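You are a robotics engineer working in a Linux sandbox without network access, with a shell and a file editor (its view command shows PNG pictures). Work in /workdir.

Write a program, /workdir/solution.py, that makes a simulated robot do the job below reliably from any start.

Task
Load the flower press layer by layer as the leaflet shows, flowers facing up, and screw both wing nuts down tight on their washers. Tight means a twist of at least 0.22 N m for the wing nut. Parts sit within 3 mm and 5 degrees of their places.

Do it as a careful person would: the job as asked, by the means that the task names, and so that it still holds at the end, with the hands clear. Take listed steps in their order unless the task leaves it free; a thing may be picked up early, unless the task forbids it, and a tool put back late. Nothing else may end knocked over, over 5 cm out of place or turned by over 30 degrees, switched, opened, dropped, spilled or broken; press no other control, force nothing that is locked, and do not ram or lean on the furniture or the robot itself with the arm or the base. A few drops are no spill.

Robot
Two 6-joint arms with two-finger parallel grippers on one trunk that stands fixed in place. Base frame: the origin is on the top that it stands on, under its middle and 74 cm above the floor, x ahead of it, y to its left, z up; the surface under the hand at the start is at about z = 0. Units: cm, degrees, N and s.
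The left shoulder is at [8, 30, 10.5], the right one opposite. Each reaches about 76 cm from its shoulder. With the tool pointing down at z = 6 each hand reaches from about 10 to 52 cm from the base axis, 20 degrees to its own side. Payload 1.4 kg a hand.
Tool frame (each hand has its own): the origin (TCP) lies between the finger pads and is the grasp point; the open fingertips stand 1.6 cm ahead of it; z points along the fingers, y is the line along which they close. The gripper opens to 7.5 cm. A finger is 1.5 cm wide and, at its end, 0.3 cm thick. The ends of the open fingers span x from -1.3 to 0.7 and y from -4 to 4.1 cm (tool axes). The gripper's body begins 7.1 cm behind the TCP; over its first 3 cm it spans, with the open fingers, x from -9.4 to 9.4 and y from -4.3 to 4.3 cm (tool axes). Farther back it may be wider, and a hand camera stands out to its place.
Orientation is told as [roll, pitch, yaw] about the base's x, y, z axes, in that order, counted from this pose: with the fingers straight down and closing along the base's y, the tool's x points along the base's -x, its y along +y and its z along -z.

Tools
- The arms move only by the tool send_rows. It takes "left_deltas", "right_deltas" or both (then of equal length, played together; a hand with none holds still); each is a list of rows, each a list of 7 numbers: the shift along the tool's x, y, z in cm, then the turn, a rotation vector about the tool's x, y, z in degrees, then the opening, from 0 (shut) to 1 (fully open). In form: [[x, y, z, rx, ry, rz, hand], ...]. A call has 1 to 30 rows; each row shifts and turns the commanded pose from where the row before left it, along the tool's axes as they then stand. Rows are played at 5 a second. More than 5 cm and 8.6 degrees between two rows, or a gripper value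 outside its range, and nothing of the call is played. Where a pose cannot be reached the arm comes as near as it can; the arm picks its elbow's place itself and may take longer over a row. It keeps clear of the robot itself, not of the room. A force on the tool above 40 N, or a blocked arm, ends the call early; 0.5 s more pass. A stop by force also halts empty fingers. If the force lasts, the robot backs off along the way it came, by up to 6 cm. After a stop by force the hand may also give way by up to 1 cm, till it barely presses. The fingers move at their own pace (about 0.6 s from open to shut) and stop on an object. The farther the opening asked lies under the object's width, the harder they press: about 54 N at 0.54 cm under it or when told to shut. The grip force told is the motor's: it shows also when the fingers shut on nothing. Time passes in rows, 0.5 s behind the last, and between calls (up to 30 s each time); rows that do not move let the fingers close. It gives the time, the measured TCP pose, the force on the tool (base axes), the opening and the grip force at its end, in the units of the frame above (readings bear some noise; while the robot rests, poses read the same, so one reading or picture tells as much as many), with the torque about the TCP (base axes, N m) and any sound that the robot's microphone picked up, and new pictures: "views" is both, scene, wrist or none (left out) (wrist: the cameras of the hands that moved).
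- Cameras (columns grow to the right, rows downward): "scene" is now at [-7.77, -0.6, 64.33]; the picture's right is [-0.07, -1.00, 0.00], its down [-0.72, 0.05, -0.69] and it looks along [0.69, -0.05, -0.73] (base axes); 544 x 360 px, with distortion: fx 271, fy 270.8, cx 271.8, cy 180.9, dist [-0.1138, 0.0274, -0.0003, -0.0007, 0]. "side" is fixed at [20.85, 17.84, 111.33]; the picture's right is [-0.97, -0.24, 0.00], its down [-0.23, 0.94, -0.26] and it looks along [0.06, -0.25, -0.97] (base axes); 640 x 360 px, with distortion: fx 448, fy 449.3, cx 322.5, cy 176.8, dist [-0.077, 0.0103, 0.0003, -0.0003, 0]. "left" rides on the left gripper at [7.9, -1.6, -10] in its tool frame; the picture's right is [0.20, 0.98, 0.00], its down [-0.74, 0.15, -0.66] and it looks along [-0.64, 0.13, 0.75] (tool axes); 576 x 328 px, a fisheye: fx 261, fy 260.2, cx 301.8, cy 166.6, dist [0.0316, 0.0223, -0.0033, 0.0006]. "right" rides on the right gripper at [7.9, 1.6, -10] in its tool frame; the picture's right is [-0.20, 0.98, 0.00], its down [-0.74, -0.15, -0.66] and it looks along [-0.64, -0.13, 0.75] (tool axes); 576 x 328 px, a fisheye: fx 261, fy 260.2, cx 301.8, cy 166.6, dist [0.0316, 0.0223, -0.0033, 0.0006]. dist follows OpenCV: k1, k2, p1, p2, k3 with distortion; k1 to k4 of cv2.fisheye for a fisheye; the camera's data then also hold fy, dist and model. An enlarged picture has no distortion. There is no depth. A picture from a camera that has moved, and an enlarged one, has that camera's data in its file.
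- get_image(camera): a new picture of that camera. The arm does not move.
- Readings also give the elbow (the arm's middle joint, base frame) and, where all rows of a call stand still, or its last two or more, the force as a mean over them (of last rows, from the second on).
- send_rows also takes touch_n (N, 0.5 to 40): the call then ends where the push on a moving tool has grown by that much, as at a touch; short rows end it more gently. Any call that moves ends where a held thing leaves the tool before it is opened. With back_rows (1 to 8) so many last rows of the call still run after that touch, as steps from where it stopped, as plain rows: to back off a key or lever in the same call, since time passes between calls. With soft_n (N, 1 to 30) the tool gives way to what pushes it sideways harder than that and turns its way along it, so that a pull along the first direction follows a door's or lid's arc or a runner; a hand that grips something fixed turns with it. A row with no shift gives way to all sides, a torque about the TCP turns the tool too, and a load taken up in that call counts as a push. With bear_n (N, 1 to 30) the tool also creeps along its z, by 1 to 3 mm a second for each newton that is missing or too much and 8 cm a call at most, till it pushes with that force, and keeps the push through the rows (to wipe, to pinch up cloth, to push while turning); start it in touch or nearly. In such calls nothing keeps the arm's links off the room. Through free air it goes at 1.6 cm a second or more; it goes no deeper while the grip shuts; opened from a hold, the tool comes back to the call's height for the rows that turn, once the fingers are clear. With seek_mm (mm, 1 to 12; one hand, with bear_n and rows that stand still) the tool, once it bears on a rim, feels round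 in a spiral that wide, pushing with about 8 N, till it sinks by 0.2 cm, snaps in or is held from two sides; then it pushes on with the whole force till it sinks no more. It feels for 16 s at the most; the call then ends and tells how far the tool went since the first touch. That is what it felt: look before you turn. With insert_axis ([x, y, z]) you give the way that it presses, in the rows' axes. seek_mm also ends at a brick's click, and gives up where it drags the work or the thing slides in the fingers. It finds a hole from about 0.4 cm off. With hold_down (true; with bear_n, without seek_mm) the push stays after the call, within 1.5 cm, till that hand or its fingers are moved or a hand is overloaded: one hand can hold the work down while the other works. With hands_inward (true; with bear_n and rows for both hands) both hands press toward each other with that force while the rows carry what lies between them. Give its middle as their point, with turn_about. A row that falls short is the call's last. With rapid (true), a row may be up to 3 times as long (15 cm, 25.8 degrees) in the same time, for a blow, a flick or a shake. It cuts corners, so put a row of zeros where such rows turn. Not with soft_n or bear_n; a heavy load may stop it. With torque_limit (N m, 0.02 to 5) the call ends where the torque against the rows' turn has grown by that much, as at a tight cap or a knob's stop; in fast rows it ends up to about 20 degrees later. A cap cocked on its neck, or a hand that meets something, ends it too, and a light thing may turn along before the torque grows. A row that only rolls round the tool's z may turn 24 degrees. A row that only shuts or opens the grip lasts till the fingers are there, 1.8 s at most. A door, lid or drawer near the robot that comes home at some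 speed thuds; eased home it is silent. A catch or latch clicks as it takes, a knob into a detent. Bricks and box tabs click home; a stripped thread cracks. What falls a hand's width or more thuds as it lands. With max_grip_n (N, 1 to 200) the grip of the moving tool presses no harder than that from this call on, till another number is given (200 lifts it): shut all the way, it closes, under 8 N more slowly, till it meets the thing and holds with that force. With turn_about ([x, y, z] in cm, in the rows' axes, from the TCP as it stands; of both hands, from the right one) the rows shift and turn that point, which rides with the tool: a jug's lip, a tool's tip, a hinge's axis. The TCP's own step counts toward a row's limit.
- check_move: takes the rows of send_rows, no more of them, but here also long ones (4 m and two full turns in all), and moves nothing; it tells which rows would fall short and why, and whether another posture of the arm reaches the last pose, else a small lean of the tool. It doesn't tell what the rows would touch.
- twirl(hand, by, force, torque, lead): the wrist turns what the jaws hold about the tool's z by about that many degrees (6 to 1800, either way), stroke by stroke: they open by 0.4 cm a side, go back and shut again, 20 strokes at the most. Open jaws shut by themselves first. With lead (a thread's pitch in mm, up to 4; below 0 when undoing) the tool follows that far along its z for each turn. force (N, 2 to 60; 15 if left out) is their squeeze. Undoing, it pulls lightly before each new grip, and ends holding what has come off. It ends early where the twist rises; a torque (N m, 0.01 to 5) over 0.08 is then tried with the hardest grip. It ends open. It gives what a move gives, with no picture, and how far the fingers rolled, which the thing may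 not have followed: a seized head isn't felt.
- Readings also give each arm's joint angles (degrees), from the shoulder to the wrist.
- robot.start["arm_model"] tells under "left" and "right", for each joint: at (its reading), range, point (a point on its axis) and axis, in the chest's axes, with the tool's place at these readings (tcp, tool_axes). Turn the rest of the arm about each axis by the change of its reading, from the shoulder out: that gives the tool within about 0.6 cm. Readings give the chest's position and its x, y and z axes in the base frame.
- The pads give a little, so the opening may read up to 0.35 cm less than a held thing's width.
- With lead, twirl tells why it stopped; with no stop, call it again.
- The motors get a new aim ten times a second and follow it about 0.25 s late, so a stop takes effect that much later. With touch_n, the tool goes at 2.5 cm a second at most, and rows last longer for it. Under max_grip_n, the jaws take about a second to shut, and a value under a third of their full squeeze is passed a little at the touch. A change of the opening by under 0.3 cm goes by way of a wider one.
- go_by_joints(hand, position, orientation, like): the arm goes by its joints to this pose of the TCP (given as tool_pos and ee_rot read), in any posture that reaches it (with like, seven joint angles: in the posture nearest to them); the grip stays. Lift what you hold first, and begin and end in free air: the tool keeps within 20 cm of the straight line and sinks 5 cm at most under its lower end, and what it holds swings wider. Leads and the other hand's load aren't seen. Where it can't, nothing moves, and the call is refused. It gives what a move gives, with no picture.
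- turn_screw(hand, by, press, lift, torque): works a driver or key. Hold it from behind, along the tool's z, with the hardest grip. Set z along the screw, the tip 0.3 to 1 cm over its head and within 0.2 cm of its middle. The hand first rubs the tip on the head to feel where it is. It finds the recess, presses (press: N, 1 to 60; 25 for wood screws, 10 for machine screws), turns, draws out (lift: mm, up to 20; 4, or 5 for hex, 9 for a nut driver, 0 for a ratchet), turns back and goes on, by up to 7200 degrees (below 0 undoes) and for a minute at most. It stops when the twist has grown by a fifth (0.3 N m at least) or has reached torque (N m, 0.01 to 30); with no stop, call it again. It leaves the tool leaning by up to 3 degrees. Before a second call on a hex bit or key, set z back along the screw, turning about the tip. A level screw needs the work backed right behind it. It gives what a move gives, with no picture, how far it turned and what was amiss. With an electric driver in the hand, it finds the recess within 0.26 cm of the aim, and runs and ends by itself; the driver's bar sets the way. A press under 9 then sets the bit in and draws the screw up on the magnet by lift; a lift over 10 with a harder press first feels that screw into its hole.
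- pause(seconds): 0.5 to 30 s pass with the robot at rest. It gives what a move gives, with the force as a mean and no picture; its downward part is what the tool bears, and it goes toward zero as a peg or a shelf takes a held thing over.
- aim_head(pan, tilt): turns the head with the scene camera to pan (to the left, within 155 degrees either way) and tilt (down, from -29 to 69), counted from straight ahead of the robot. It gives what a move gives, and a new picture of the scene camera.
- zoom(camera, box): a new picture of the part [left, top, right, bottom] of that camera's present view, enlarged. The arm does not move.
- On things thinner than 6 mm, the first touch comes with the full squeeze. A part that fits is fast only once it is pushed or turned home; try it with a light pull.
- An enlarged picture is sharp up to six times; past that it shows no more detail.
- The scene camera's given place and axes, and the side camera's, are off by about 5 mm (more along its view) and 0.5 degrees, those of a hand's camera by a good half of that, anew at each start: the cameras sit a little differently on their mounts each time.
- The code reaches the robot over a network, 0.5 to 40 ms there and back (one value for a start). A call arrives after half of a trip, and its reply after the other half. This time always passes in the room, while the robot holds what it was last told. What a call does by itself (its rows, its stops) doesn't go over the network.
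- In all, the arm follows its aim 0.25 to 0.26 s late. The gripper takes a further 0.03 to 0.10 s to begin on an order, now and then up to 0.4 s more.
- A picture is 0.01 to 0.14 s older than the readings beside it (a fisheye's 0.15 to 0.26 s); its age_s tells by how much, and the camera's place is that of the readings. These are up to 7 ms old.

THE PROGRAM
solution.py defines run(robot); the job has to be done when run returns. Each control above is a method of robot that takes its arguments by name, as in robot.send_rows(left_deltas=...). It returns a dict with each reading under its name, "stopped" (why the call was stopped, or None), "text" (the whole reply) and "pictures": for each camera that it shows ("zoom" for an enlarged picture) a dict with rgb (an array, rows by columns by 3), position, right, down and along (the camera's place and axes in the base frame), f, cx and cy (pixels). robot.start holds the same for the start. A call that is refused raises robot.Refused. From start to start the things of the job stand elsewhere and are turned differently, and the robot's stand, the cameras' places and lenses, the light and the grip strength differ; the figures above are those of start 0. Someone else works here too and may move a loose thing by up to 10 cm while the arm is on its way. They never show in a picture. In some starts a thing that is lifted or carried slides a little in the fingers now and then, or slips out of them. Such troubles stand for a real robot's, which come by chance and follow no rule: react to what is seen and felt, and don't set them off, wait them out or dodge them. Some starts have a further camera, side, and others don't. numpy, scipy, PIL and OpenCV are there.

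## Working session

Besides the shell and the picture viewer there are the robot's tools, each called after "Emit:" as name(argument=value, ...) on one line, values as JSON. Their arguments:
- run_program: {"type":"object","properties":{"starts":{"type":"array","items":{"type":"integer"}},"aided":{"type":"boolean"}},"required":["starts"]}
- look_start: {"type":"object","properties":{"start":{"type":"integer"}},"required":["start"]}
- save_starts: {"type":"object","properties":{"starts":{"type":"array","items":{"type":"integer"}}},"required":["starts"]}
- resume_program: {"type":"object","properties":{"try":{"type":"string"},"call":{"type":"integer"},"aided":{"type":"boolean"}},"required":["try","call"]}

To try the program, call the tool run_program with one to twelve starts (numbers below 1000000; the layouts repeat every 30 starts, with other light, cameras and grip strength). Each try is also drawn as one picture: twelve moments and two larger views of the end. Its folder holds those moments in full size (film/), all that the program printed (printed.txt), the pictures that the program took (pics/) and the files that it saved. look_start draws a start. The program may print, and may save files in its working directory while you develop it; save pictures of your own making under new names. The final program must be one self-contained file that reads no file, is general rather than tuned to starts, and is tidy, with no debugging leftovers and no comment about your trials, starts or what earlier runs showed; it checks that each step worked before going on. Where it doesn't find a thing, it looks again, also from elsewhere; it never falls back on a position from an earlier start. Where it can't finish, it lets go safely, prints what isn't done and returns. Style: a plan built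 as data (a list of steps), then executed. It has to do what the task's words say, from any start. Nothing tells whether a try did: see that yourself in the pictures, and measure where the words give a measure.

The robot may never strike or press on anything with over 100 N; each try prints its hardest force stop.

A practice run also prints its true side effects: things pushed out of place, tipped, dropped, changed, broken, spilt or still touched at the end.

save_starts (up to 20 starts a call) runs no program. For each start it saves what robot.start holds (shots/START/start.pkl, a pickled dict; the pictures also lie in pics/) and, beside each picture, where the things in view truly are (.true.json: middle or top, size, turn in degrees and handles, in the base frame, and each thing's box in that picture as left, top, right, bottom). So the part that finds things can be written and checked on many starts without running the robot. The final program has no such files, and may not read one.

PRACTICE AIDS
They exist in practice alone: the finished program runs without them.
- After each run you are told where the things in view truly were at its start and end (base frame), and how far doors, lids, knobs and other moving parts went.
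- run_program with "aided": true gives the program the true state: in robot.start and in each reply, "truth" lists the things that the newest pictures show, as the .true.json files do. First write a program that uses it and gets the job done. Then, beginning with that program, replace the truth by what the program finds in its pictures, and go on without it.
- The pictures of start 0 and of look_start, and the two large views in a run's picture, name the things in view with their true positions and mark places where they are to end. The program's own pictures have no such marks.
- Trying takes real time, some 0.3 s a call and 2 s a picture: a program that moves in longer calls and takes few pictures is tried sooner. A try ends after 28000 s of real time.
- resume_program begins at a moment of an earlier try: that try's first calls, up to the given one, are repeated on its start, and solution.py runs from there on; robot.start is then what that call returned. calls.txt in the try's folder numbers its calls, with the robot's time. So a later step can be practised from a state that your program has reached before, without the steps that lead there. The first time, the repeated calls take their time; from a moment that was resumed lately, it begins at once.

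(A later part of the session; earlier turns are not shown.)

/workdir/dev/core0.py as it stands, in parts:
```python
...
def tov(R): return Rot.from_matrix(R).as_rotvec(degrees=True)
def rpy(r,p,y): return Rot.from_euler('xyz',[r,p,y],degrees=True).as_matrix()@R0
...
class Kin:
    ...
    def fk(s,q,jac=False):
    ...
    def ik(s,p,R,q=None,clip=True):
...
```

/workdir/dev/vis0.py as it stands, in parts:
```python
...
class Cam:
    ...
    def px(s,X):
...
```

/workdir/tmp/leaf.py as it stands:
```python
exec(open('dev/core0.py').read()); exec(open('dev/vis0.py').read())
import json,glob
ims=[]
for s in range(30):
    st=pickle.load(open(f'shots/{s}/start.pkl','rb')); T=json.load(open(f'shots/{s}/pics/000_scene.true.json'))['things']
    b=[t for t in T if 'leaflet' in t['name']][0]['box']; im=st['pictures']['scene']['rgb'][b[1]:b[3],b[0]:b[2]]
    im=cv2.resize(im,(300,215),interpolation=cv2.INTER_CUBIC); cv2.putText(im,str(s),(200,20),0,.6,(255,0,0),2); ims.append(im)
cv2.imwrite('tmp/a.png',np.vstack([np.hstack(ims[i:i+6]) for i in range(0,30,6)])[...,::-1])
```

```bash
cd /workdir; sed -i "s/\['box'\]; im/['box']; b=np.maximum(b,0); im/" tmp/leaf.py; python3 tmp/leaf.py; python3 -c "import matplotlib; print(matplotlib.__version__)"; cat > tmp/j1.py <<'E'
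exec(open('dev/core0.py').read()); exec(open('dev/vis0.py').read())
np.set_printoptions(precision=2,suppress=True,linewidth=220)
for st in (1,5,6):
    am,ch,log=pickle.load(open(f'runs/007_start{st}/log.pkl','rb')); K=Kin(am['right'],np.array(ch))
    U=[];Tq=[];Q=[]
    for tag,side,r,p,q in log:
        qr=np.array(r['right_joint angles'])[K.USED]; q2,_=K.ik(np.array(r['right_tool_pos']),rpy(*r['right_ee_rot']),qr); J=K.fk(qr,True)[2]
        tau=np.degrees(J[:3].T)@np.array(r['right_ft_force'])/100+J[3:].T@np.array(r['right_torque'])
        U.append(q-qr);Tq.append(tau);Q.append(qr)
    U,Tq,Q=map(np.array,(U,Tq,Q))
    if st==1:
        for i in range(0,len(U),2): print(log[i][0],log[i][4]-log[0][4],Q[i]-log[0][4],Tq[i])
    for j in range(6):
        a=np.polyfit(U[:91,j],Tq[:91,j],1); print(st,j,a,np.std(Tq[:91,j]-np.polyval(a,U[:91,j])).round(3),U[:91,j].min().round(2),U[:91,j].max().round(2), U[-6:,j])
E
python3 tmp/j1.py
```

```text
arrive [0. 0. 0. 0. 0. 0.] [-0.36 -0.81  1.39  0.74  1.08  1.84] [-0.05  0.58  0.92  0.53  0.07  0.11]
ramp [0.2 0.2 0.2 0.3 0.3 0.3] [-0.26 -0.71  0.89  0.54  0.98  0.94] [-0.    0.73  1.53  1.03  0.08  0.15]
ramp [0.4 0.4 0.4 0.6 0.6 0.6] [-0.06 -0.61  0.79  0.54  0.98  0.94] [ 0.38  0.07  0.56  0.5  -0.13  0.12]
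ramp [0.6 0.6 0.6 0.9 0.9 0.9] [ 0.04 -0.41  0.79  0.54  0.98  0.94] [-0.68  0.41  0.75  0.48  0.3   0.07]
ramp [0.8 0.8 0.8 1.2 1.2 1.2] [ 0.34 -0.41  0.79  0.64  0.98  0.94] [-0.4   0.07  0.37  0.3   0.17 -0.02]
ramp [1.  1.  1.  1.5 1.5 1.5] [ 0.44 -0.01  0.79  1.04  1.08  1.04] [-0.06 -0.05  0.3   0.31  0.01 -0.  ]
ramp [1.2 1.2 1.2 1.8 1.8 1.8] [ 0.64 -0.01  0.79  1.04  1.18  1.04] [-0.34 -0.54 -0.29  0.04  0.12 -0.01]
ramp [1.4 1.4 1.4 2.1 2.1 2.1] [0.94 0.29 0.89 1.44 1.38 1.64] [ 0.09 -0.29 -0.07  0.14 -0.09  0.03]
ramp [1.6 1.6 1.6 2.4 2.4 2.4] [1.14 0.59 1.09 1.74 1.68 2.04] [-0.12 -0.38 -0.08  0.15  0.01 -0.04]
ramp [1.8 1.8 1.8 2.7 2.7 2.7] [1.44 0.69 1.19 1.94 1.98 2.04] [-0.31 -0.1   0.02  0.07  0.12 -0.05]
ramp [2. 2. 2. 3. 3. 3.] [1.54 0.89 1.19 2.34 2.38 2.44] [ 0.1  -0.22 -0.2  -0.07 -0.1  -0.04]
ramp [1.8 1.8 1.8 2.7 2.7 2.7] [1.54 0.99 1.19 2.54 2.48 2.44] [ 0.06  0.12  0.49  0.36 -0.04  0.02]
ramp [1.6 1.6 1.6 2.4 2.4 2.4] [1.44 0.99 1.19 2.54 2.38 2.44] [-0.11  0.28  0.45  0.24  0.07  0.  ]
ramp [1.4 1.4 1.4 2.1 2.1 2.1] [1.44 0.99 1.19 2.54 2.38 2.44] [-0.34  0.04  0.04  0.04  0.19 -0.01]
ramp [1.2 1.2 1.2 1.8 1.8 1.8] [1.34 0.99 1.19 2.54 2.38 2.34] [0.09 0.42 0.7  0.42 0.   0.06]
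ramp [1.  1.  1.  1.5 1.5 1.5] [1.24 0.99 1.19 2.14 2.38 2.24] [ 0.   -0.16 -0.11  0.04  0.04  0.04]
ramp [0.8 0.8 0.8 1.2 1.2 1.2] [1.14 0.99 1.19 2.14 2.28 2.04] [0.08 0.29 0.91 0.71 0.01 0.1 ]
ramp [0.6 0.6 0.6 0.9 0.9 0.9] [1.14 0.89 1.19 1.64 1.88 1.64] [ 0.21  0.19  0.22  0.12 -0.09  0.05]
ramp [0.4 0.4 0.4 0.6 0.6 0.6] [1.04 0.89 1.09 1.54 1.58 1.24] [-0.09  0.13  0.27  0.22  0.08  0.02]
ramp [0.2 0.2 0.2 0.3 0.3 0.3] [0.64 0.89 0.89 1.44 1.08 0.94] [0.05 0.37 0.58 0.33 0.01 0.03]
ramp [0. 0. 0. 0. 0. 0.] [0.54 0.89 0.49 1.04 0.98 0.54] [ 0.1   0.32  0.67  0.47 -0.04  0.1 ]
ramp [-0.2 -0.2 -0.2 -0.3 -0.3 -0.3] [0.24 0.89 0.09 1.04 0.58 0.14] [-0.09  0.62  0.5   0.1   0.06  0.05]
ramp [-0.4 -0.4 -0.4 -0.6 -0.6 -0.6] [ 0.14  0.89  0.09  0.44  0.48 -0.06] [ 0.07  0.39  0.22 -0.01 -0.01  0.03]
ramp [-0.6 -0.6 -0.6 -0.9 -0.9 -0.9] [-0.06  0.79 -0.11 -0.16  0.08 -0.26] [-0.22  0.35  0.2  -0.    0.15  0.02]
ramp [-0.8 -0.8 -0.8 -1.2 -1.2 -1.2] [-0.26  0.79 -0.21 -0.46 -0.32 -0.56] [ 0.14  0.4   0.07 -0.19 -0.05  0.01]
ramp [-1.  -1.  -1.  -1.5 -1.5 -1.5] [-0.46  0.79 -0.41 -0.56 -0.52 -1.06] [ 0.32  0.48  0.28 -0.03 -0.1   0.03]
ramp [-1.2 -1.2 -1.2 -1.8 -1.8 -1.8] [-0.56  0.49 -0.41 -0.96 -0.62 -1.06] [ 0.42  0.43  0.65  0.38 -0.14  0.1 ]
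ramp [-1.4 -1.4 -1.4 -2.1 -2.1 -2.1] [-0.66  0.39 -0.51 -1.26 -0.92 -1.26] [ 0.18  0.74  0.36 -0.07  0.02 -0.  ]
ramp [-1.6 -1.6 -1.6 -2.4 -2.4 -2.4] [-1.06  0.39 -1.21 -1.36 -1.52 -1.86] [ 0.46  0.3   0.28  0.08 -0.16  0.08]
ramp [-1.8 -1.8 -1.8 -2.7 -2.7 -2.7] [-1.36 -0.01 -1.21 -1.86 -1.82 -2.06] [ 0.29  0.41  0.13 -0.11 -0.06  0.01]
ramp [-2. -2. -2. -3. -3. -3.] [-1.66 -0.21 -1.31 -1.96 -2.12 -2.46] [ 0.38  0.31  0.09 -0.1  -0.15 -0.01]
ramp [-1.8 -1.8 -1.8 -2.7 -2.7 -2.7] [-1.66 -0.31 -1.31 -2.16 -2.22 -2.56] [ 0.2   0.43  0.1  -0.16 -0.04 -0.04]
ramp [-1.6 -1.6 -1.6 -2.4 -2.4 -2.4] [-1.56 -0.31 -1.41 -2.16 -2.12 -2.56] [ 0.02  0.27 -0.08 -0.3  -0.   -0.07]
ramp [-1.4 -1.4 -1.4 -2.1 -2.1 -2.1] [-1.46 -0.31 -1.41 -2.16 -2.12 -2.46] [ 0.07  0.53  0.2  -0.14  0.01 -0.05]
ramp [-1.2 -1.2 -1.2 -1.8 -1.8 -1.8] [-1.36 -0.31 -1.31 -2.16 -2.12 -2.36] [ 0.13 -0.02 -0.2  -0.22 -0.05 -0.08]
ramp [-1.  -1.  -1.  -1.5 -1.5 -1.5] [-1.26 -0.31 -1.31 -2.16 -2.12 -2.26] [ 0.01  0.01 -0.61 -0.63 -0.03 -0.12]
ramp [-0.8 -0.8 -0.8 -1.2 -1.2 -1.2] [-1.26 -0.31 -1.31 -1.86 -2.12 -1.96] [-0.14 -0.67 -0.76 -0.37  0.03 -0.13]
ramp [-0.6 -0.6 -0.6 -0.9 -0.9 -0.9] [-1.16 -0.31 -1.31 -1.36 -1.62 -1.36] [-0.18 -0.53 -0.53 -0.21  0.02 -0.05]
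ramp [-0.4 -0.4 -0.4 -0.6 -0.6 -0.6] [-0.86 -0.31 -1.11 -1.26 -1.12 -1.06] [-0.27  0.06 -0.37 -0.42  0.11 -0.12]
ramp [-0.2 -0.2 -0.2 -0.3 -0.3 -0.3] [-0.76 -0.21 -0.51 -0.86 -1.02 -0.76] [ 0.12 -0.22  0.09  0.2  -0.06 -0.01]
ramp [0. 0. 0. 0. 0. 0.] [-0.66 -0.21 -0.51 -0.66 -0.92 -0.66] [-0.26 -0.35 -0.28 -0.08  0.08 -0.03]
ramp [0.2 0.2 0.2 0.3 0.3 0.3] [-0.26 -0.21 -0.21 -0.26 -0.52 -0.26] [-0.15 -0.52 -0.6  -0.25  0.   -0.03]
ramp [0.4 0.4 0.4 0.6 0.6 0.6] [-0.06 -0.21 -0.21 -0.06 -0.12  0.14] [-0.06 -0.02  0.13  0.14  0.03  0.01]
ramp [0.6 0.6 0.6 0.9 0.9 0.9] [ 0.04 -0.21 -0.11  0.34  0.08  0.44] [ 0.05 -0.43 -0.2   0.08 -0.06 -0.03]
ramp [0.8 0.8 0.8 1.2 1.2 1.2] [ 0.34 -0.21 -0.01  0.54  0.48  0.54] [-0.06 -0.27 -0.13  0.02  0.01 -0.04]
ramp [1.  1.  1.  1.5 1.5 1.5] [ 0.44 -0.11  0.39  0.84  0.88  0.84] [-0.38 -0.02  0.17  0.17  0.12 -0.01]
pause [1.  1.  1.  1.5 1.5 1.5] [ 0.54 -0.01  0.49  1.04  0.88  0.84] [ 0.26 -0.03  0.14  0.14 -0.15  0.02]
gbj [0. 0. 0. 0. 0. 0.] [ 0.24 -0.01  0.49  0.94  0.78  0.64] [-0.12  0.29  0.45  0.28  0.06  0.04]
gbj [ 0.72  0.78 -1.08  0.1   0.15  0.73] [0.54 0.09 0.19 0.84 0.78 0.64] [ 0.33  0.74  1.43  0.96 -0.08  0.17]
1 0 [-0.27 -0.01] 0.215 -0.74 0.66 [ 0.46  0.46  0.36 -0.24 -0.08  0.18]
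1 1 [-0.21  0.05] 0.313 -1.99 1.31 [1.01 1.01 0.91 0.01 0.39 0.68]
1 2 [-0.52  0.12] 0.368 -1.39 0.81 [ 0.61  0.51  0.51 -0.49 -1.02 -1.27]
1 3 [-0.13  0.05] 0.311 -1.34 0.81 [ 0.46  0.46  0.46 -0.94 -0.8  -0.75]
1 4 [0.02 0.03] 0.096 -1.23 0.92 [ 0.62  0.62  0.52 -0.78 -0.7  -0.63]
1 5 [-0.08 -0.  ] 0.046 -1.84 0.76 [ 0.66  0.66  0.66 -0.64 -0.27  0.09]
5 0 [-0.26  0.05] 0.201 -0.53 0.47 [ 0.27  0.27  0.17 -0.43 -0.07  0.09]
5 1 [-0.21  0.06] 0.255 -2.01 1.19 [1.19 1.09 1.09 0.09 0.47 0.77]
5 2 [-0.42  0.1 ] 0.342 -0.86 0.74 [ 0.44  0.34  0.34 -0.66 -0.49 -0.53]
5 3 [-0.13  0.06] 0.282 -1.26 1.09 [ 0.84  0.74  0.74 -0.76 -0.62 -0.57]
5 4 [ 0.01 -0.01] 0.087 -0.97 0.83 [ 0.53  0.53  0.53 -0.77 -0.59 -0.52]
5 5 [-0.07  0.01] 0.043 -1.72 0.78 [ 0.38  0.38  0.38 -0.72 -0.26  0.01]
6 0 [-0.3   0.01] 0.196 -0.74 0.56 [ 0.36  0.26  0.16 -0.44 -0.08  0.08]
6 1 [-0.21  0.11] 0.292 -1.9 1.4 [ 1.    1.    0.9  -0.1   0.29  0.68]
6 2 [-0.48  0.11] 0.332 -1.6 1.1 [ 0.6   0.5   0.4  -0.5  -0.94 -0.88]
6 3 [-0.11  0.15] 0.326 -1.02 1.08 [ 0.78  0.78  0.78 -0.72 -0.68 -0.63]
6 4 [0.04 0.02] 0.092 -1.28 0.97 [ 0.72  0.62  0.62 -0.68 -0.6  -0.53]
6 5 [-0.07  0.02] 0.046 -2.13 1.12 [ 0.77  0.67  0.67 -0.73 -0.37 -0.1 ]Traceback (most recent call last):
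  File "<string>", line 1, in <module>
    import matplotlib; print(matplotlib.__version__)
    ^^^^^^^^^^^^^^^^^
ModuleNotFoundError: No module named 'matplotlib'
```

View /workdir/tmp/a.png

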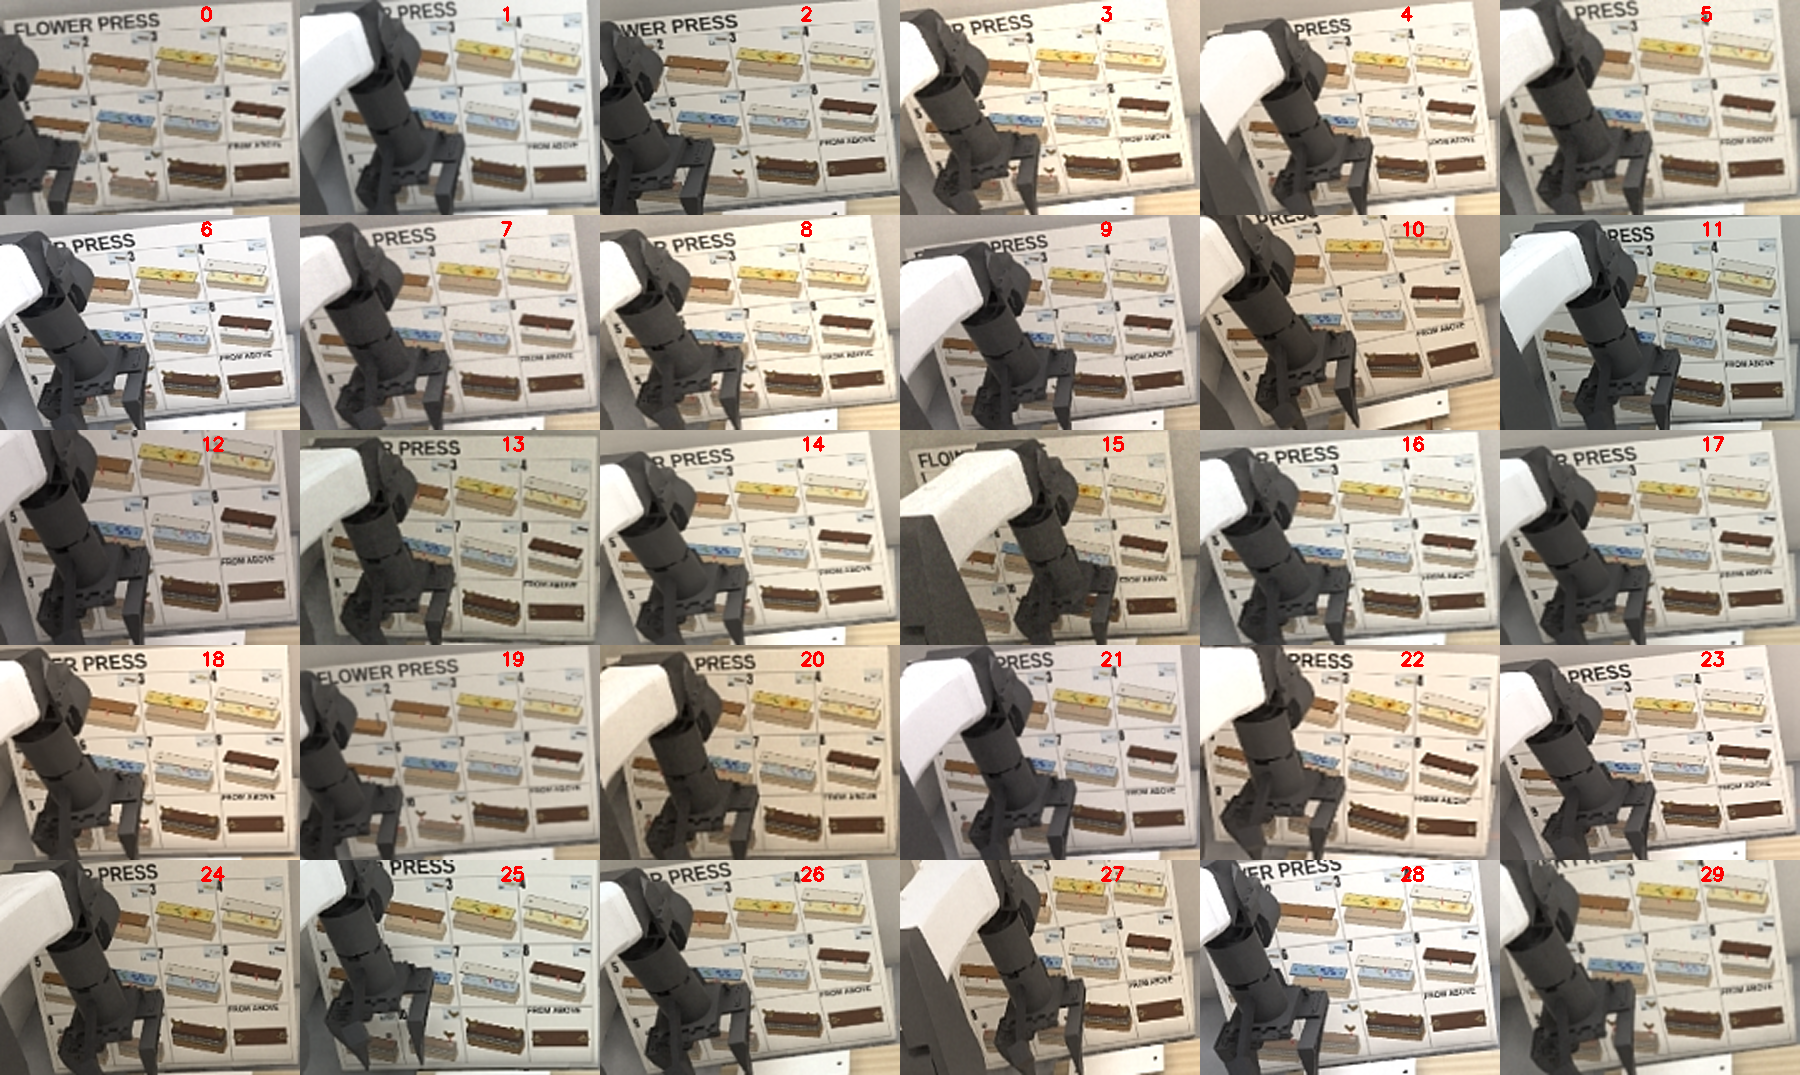

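```bash
cd /workdir; cat > tmp/f0.py <<'E'
exec(open('dev/core0.py').read()); exec(open('dev/vis0.py').read())
ims=[]
for f in ['runs/006_start1/pics/010_right.png','runs/006_start1/pics/013_right.png']:
    im=cv2.imread(f)[100:328,130:500]; im=(255*(im/255.)**.55).astype(np.uint8); ims.append(cv2.resize(im,None,fx=2.6,fy=2.6,interpolation=cv2.INTER_CUBIC))
z=[cv2.resize((255*(cv2.imread(f)/255.)**.55).astype(np.uint8),(641,641)) for f in ['runs/006_start1/pics/014_zoom.png','runs/006_start1/pics/087_zoom.png','runs/006_start5/pics/014_zoom.png']]
a=np.hstack(ims); b=np.hstack(z); w=min(a.shape[1],b.shape[1])
cv2.imwrite('tmp/a.png',np.vstack([a[:,:w],b[:,:w]]))
st=pickle.load(open('shots/0/start.pkl','rb'))
for s in ('left','right'):
    c=Cam(st['pictures'][s]); R=rpy(*st[s+'_ee_rot']); print(R.T@(c.pos-st[s+'_tool_pos']), (R.T@c.R).T.round(4).tolist())
for k in (1,2,3,4):
  st=pickle.load(open(f'shots/{k}/start.pkl','rb'))
  for s in ('left','right'):
    c=Cam(st['pictures'][s]); R=rpy(*st[s+'_ee_rot']); print(R.T@(c.pos-st[s+'_tool_pos']), tov(R.T@c.R), c.f,c.c)
print(st['arm_model']['right']); print(st['pictures']['left'].keys()); print({k:v for k,v in st['pictures']['left'].items() if k!='rgb'})
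E
python3 tmp/f0.py
```

```text
[  7.92  -1.5  -10.01] [[0.2025, 0.9793, -0.0006], [-0.7393, 0.1525, -0.6559], [-0.6422, 0.1333, 0.7549]]
[  7.78   1.74 -10.05] [[-0.2045, 0.9789, -0.0004], [-0.7387, -0.1546, -0.6561], [-0.6423, -0.1339, 0.7547]]
[  7.84  -1.56 -10.04] [-34.41 -27.98  74.66] [261.  260.2] [301.8 166.6]
[  7.74   1.64 -10.06] [-29.52 -36.25  96.87] [261.  260.2] [301.8 166.6]
[  7.97  -1.6  -10.  ] [-34.28 -27.93  74.63] [261.  260.2] [301.8 166.6]
[  7.87   1.8  -10.04] [-29.42 -36.22  96.74] [261.  260.2] [301.8 166.6]
[  7.88  -1.73 -10.02] [-34.34 -27.93  74.59] [261.  260.2] [301.8 166.6]
[  8.     1.63 -10.05] [-29.55 -36.28  96.77] [261.  260.2] [301.8 166.6]
[  7.74  -1.57 -10.02] [-34.3  -27.9   74.73] [261.  260.2] [301.8 166.6]
[  7.71   1.52 -10.09] [-29.44 -36.16  96.81] [261.  260.2] [301.8 166.6]
{'at': [0.59, 25.95, 0.0, 73.69, 81.5, 89.26, 1.04], 'range': [[-148.0, 173.0], [-88.0, 118.0], [0.0, 0.0], [2.0, 175.0], [-88.0, 88.0], [2.0, 178.0], [-118.0, 118.0]], 'point': [[6.0, -30.0, -4.09], [8.0, -29.98, 0.0], [8.0, -29.98, 0.0], [19.55, -29.86, 23.74], [44.71, -29.6, 25.56], [48.51, -29.56, 18.08], [44.49, -29.56, 14.63]], 'axis': [[0.0, 0.0, 1.0], [-0.0103, 0.9999, 0.0], [0.0, 0.0, 0.0], [-0.0103, 0.9999, 0.0], [-0.0103, 0.9999, 0.0], [-0.9998, -0.0103, 0.0198], [-0.02, 0.0127, -0.9997]], 'slides': [False, False, False, False, False, False, False], 'tcp': [39.83, -29.36, 1.62], 'tool_axes': [[-0.9998, 0.0079, 0.0201], [0.0081, 0.9999, 0.0125], [-0.02, 0.0127, -0.9997]]}
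dict_keys(['position', 'right', 'down', 'along', 'f', 'cx', 'cy', 'fy', 'dist', 'model', 'age_s', 'rgb'])
{'position': array([32.21, 27.86, 21.08]), 'right': array([-0.21,  0.98, -0.01]), 'down': array([0.74, 0.17, 0.65]), 'along': array([ 0.64,  0.13, -0.76]), 'f': 261.0, 'cx': 301.8, 'cy': 166.6, 'fy': 260.2, 'dist': array([ 0.03,  0.02, -0.  ,  0.  ]), 'model': 'fisheye', 'age_s': 0.212}
```

View /workdir/tmp/a.png

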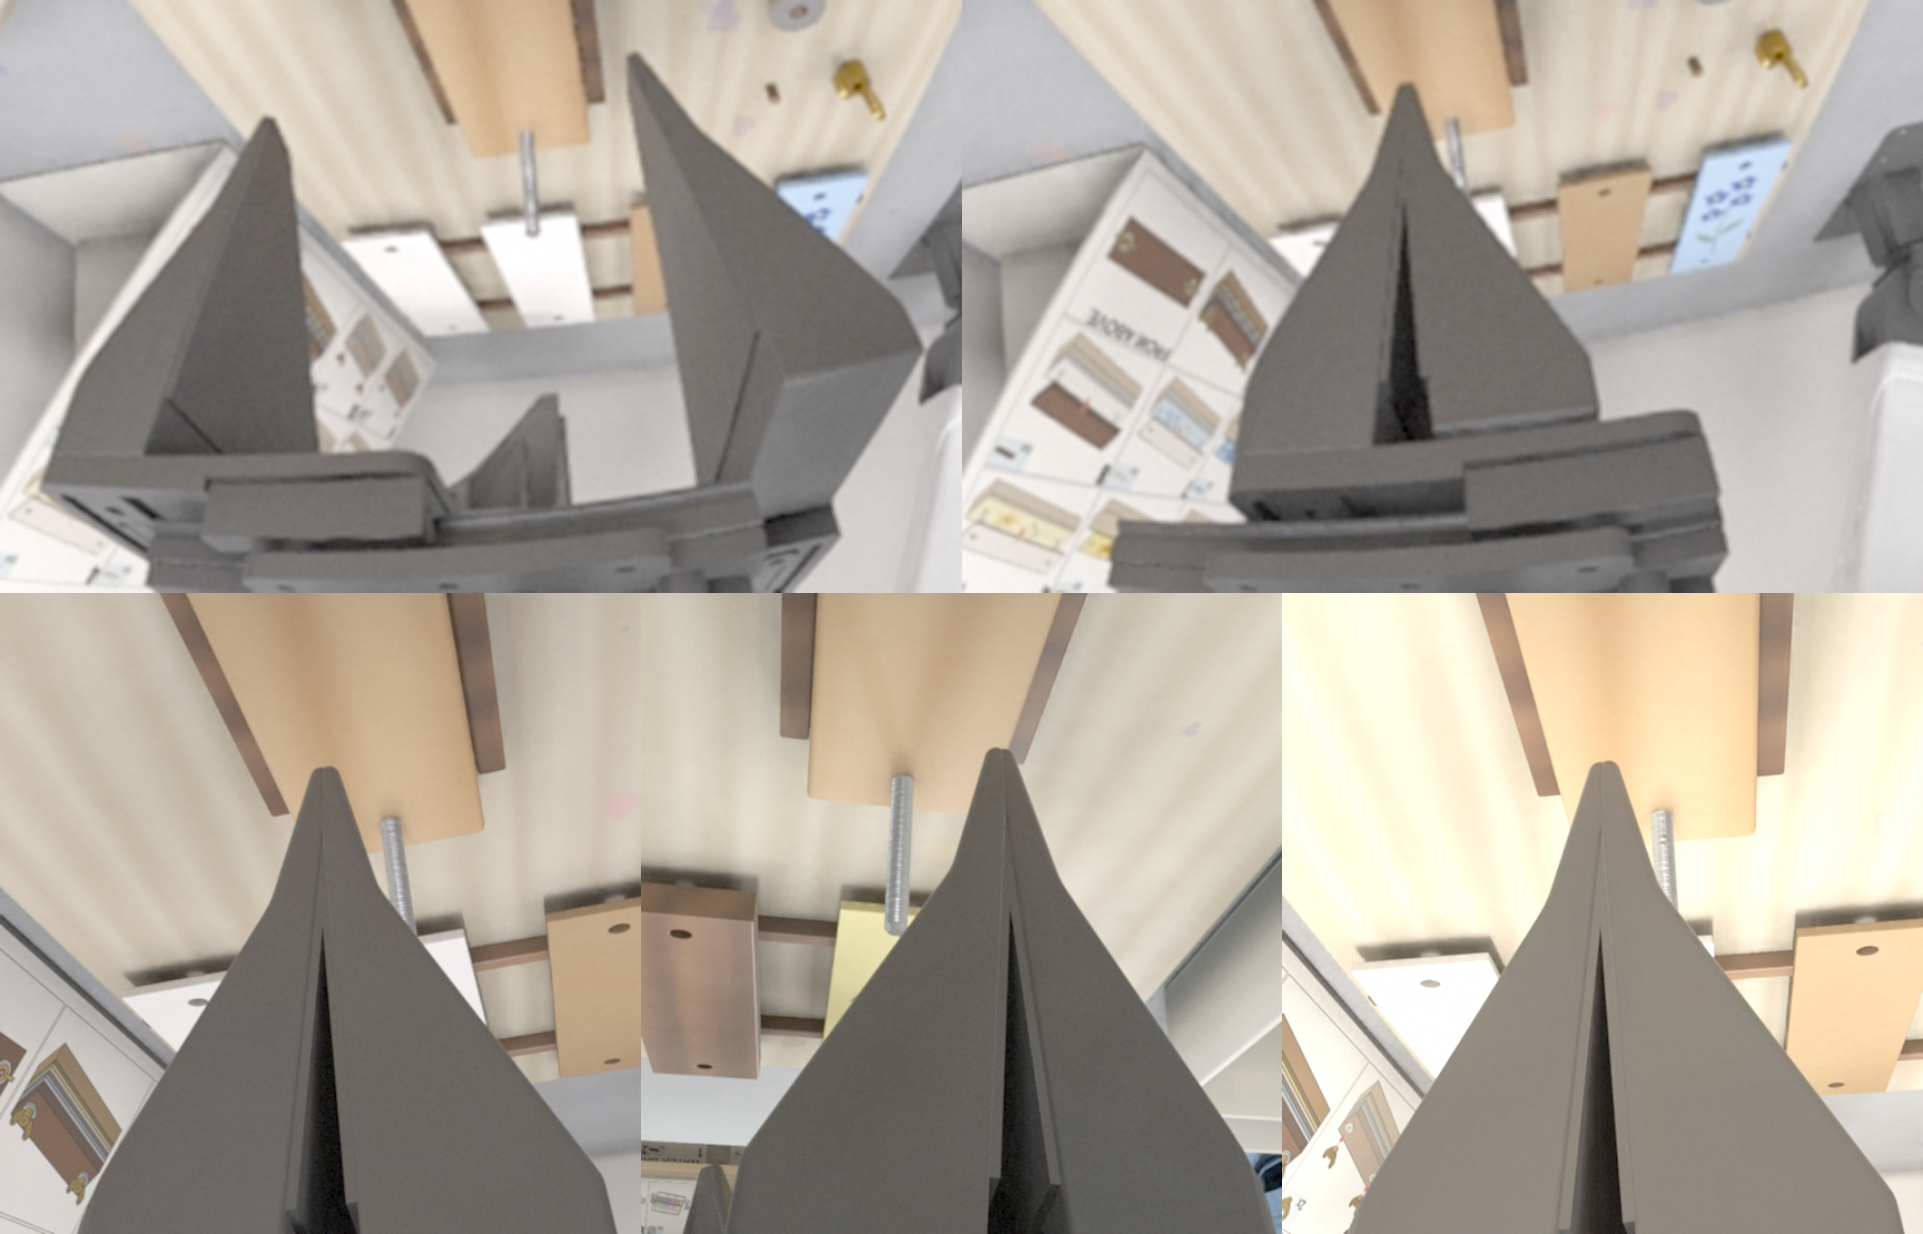

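```bash
cd /workdir; cat > tmp/f1.py <<'E'
exec(open('dev/core0.py').read()); exec(open('dev/vis0.py').read())
for s in ('left','right'):
  rows=[]; acc=0
  for k in range(30):
    st=pickle.load(open(f'shots/{k}/start.pkl','rb'))
    c=Cam(st['pictures'][s]); R=rpy(*st[s+'_ee_rot']); t=np.array(st[s+'_tool_pos'])
    g=c.img.max(2); acc=acc+c.img/30
    tips=[]
    for sy in(-1,1):
        u=c.px(t+R@np.array([.3,sy*3.85,1.6])); x0,y0=int(u[0])-16,int(u[1])-16
        w=cv2.resize(g[y0:y0+32,x0:x0+32],None,fx=8,fy=8,interpolation=cv2.INTER_CUBIC); th=(np.percentile(w,3)+np.percentile(w,50))/2
        m=w<th; lab,n=ndi.label(m); big=np.argmax(np.bincount(lab.ravel())[1:])+1; ys,xs=np.nonzero(lab==big); top=ys<ys.min()+16
        tips+=[x0+(xs[top].mean()+.5)/8-.5,y0+(ys.min())/8-.5,*u]
    rows.append([*(R.T@(c.pos-t)),*tov(R.T@c.R),*tips])
  rows=np.array(rows); print(s,'mean',rows.mean(0),'\nstd',rows.std(0)); print(rows[:10,6:])
  print('corr',[np.corrcoef(rows[:,6+i],rows[:,8+i])[0,1].round(2) for i in(0,1,4,5)])
  cv2.imwrite(f'tmp/{s}.png',cv2.resize(acc.astype(np.uint8),None,fx=1.6,fy=1.6)[...,::-1])
E
python3 tmp/f1.py
```

```text
left mean [  7.86  -1.62 -10.01 -34.35 -27.96  74.68 225.01 114.17 231.23 121.53 370.27 137.93 369.74 145.31] 
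std [0.08 0.08 0.02 0.07 0.06 0.06 6.7  4.22 1.48 1.35 5.35 6.43 1.44 1.23]
[[230.11 114.88 228.84 122.36 376.01 140.38 367.35 145.86]
 [235.03 115.25 230.14 120.51 361.52 127.5  368.73 144.3 ]
 [230.38 106.5  230.74 123.42 375.33 144.75 368.78 147.14]
 [228.05 113.88 233.16 121.92 371.61 139.12 371.2  145.9 ]
 [222.71 119.   230.29 119.78 362.93 126.5  369.54 143.67]
 [230.87 115.88 229.16 122.52 373.24 140.5  367.67 146.03]
 [217.57 111.62 231.34 123.71 368.36 138.62 369.09 147.2 ]
 [232.21 119.88 230.17 119.97 374.8  143.75 369.52 143.89]
 [217.17 119.12 230.25 121.86 366.45 145.88 368.63 145.65]
 [219.89 114.38 231.9  123.44 373.04 144.5  369.95 147.07]]
corr [np.float64(0.28), np.float64(-0.37), np.float64(0.04), np.float64(0.32)]
right mean [  7.86   1.64 -10.05 -29.5  -36.24  96.79 230.46 142.3  233.6  144.85 373.47 117.45 371.86 121.18] 
std [0.09 0.1  0.02 0.08 0.07 0.07 2.89 3.25 1.68 1.34 3.37 3.43 1.73 1.53]
[[236.21 146.62 231.74 144.45 372.35 123.38 370.14 120.32]
 [232.59 144.25 232.96 143.17 373.61 119.88 371.68 119.11]
 [226.96 144.88 231.13 145.8  374.95 118.25 369.04 122.29]
 [226.57 145.88 234.58 146.54 372.04 121.12 372.12 123.17]
 [229.17 143.38 234.76 142.36 370.22 118.25 373.77 118.49]
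 [229.82 143.25 231.97 145.35 375.34 117.88 370.42 121.36]
 [232.64 137.62 232.06 145.88 376.63 111.88 369.88 122.33]
 [229.75 143.38 234.12 143.55 374.69 118.25 372.91 119.85]
 [222.55 140.   232.24 144.31 367.95 114.25 370.56 120.7 ]
 [231.7  140.62 233.98 147.43 370.66 116.5  371.23 124.11]]
corr [np.float64(-0.01), np.float64(-0.27), np.float64(-0.18), np.float64(-0.26)]
```

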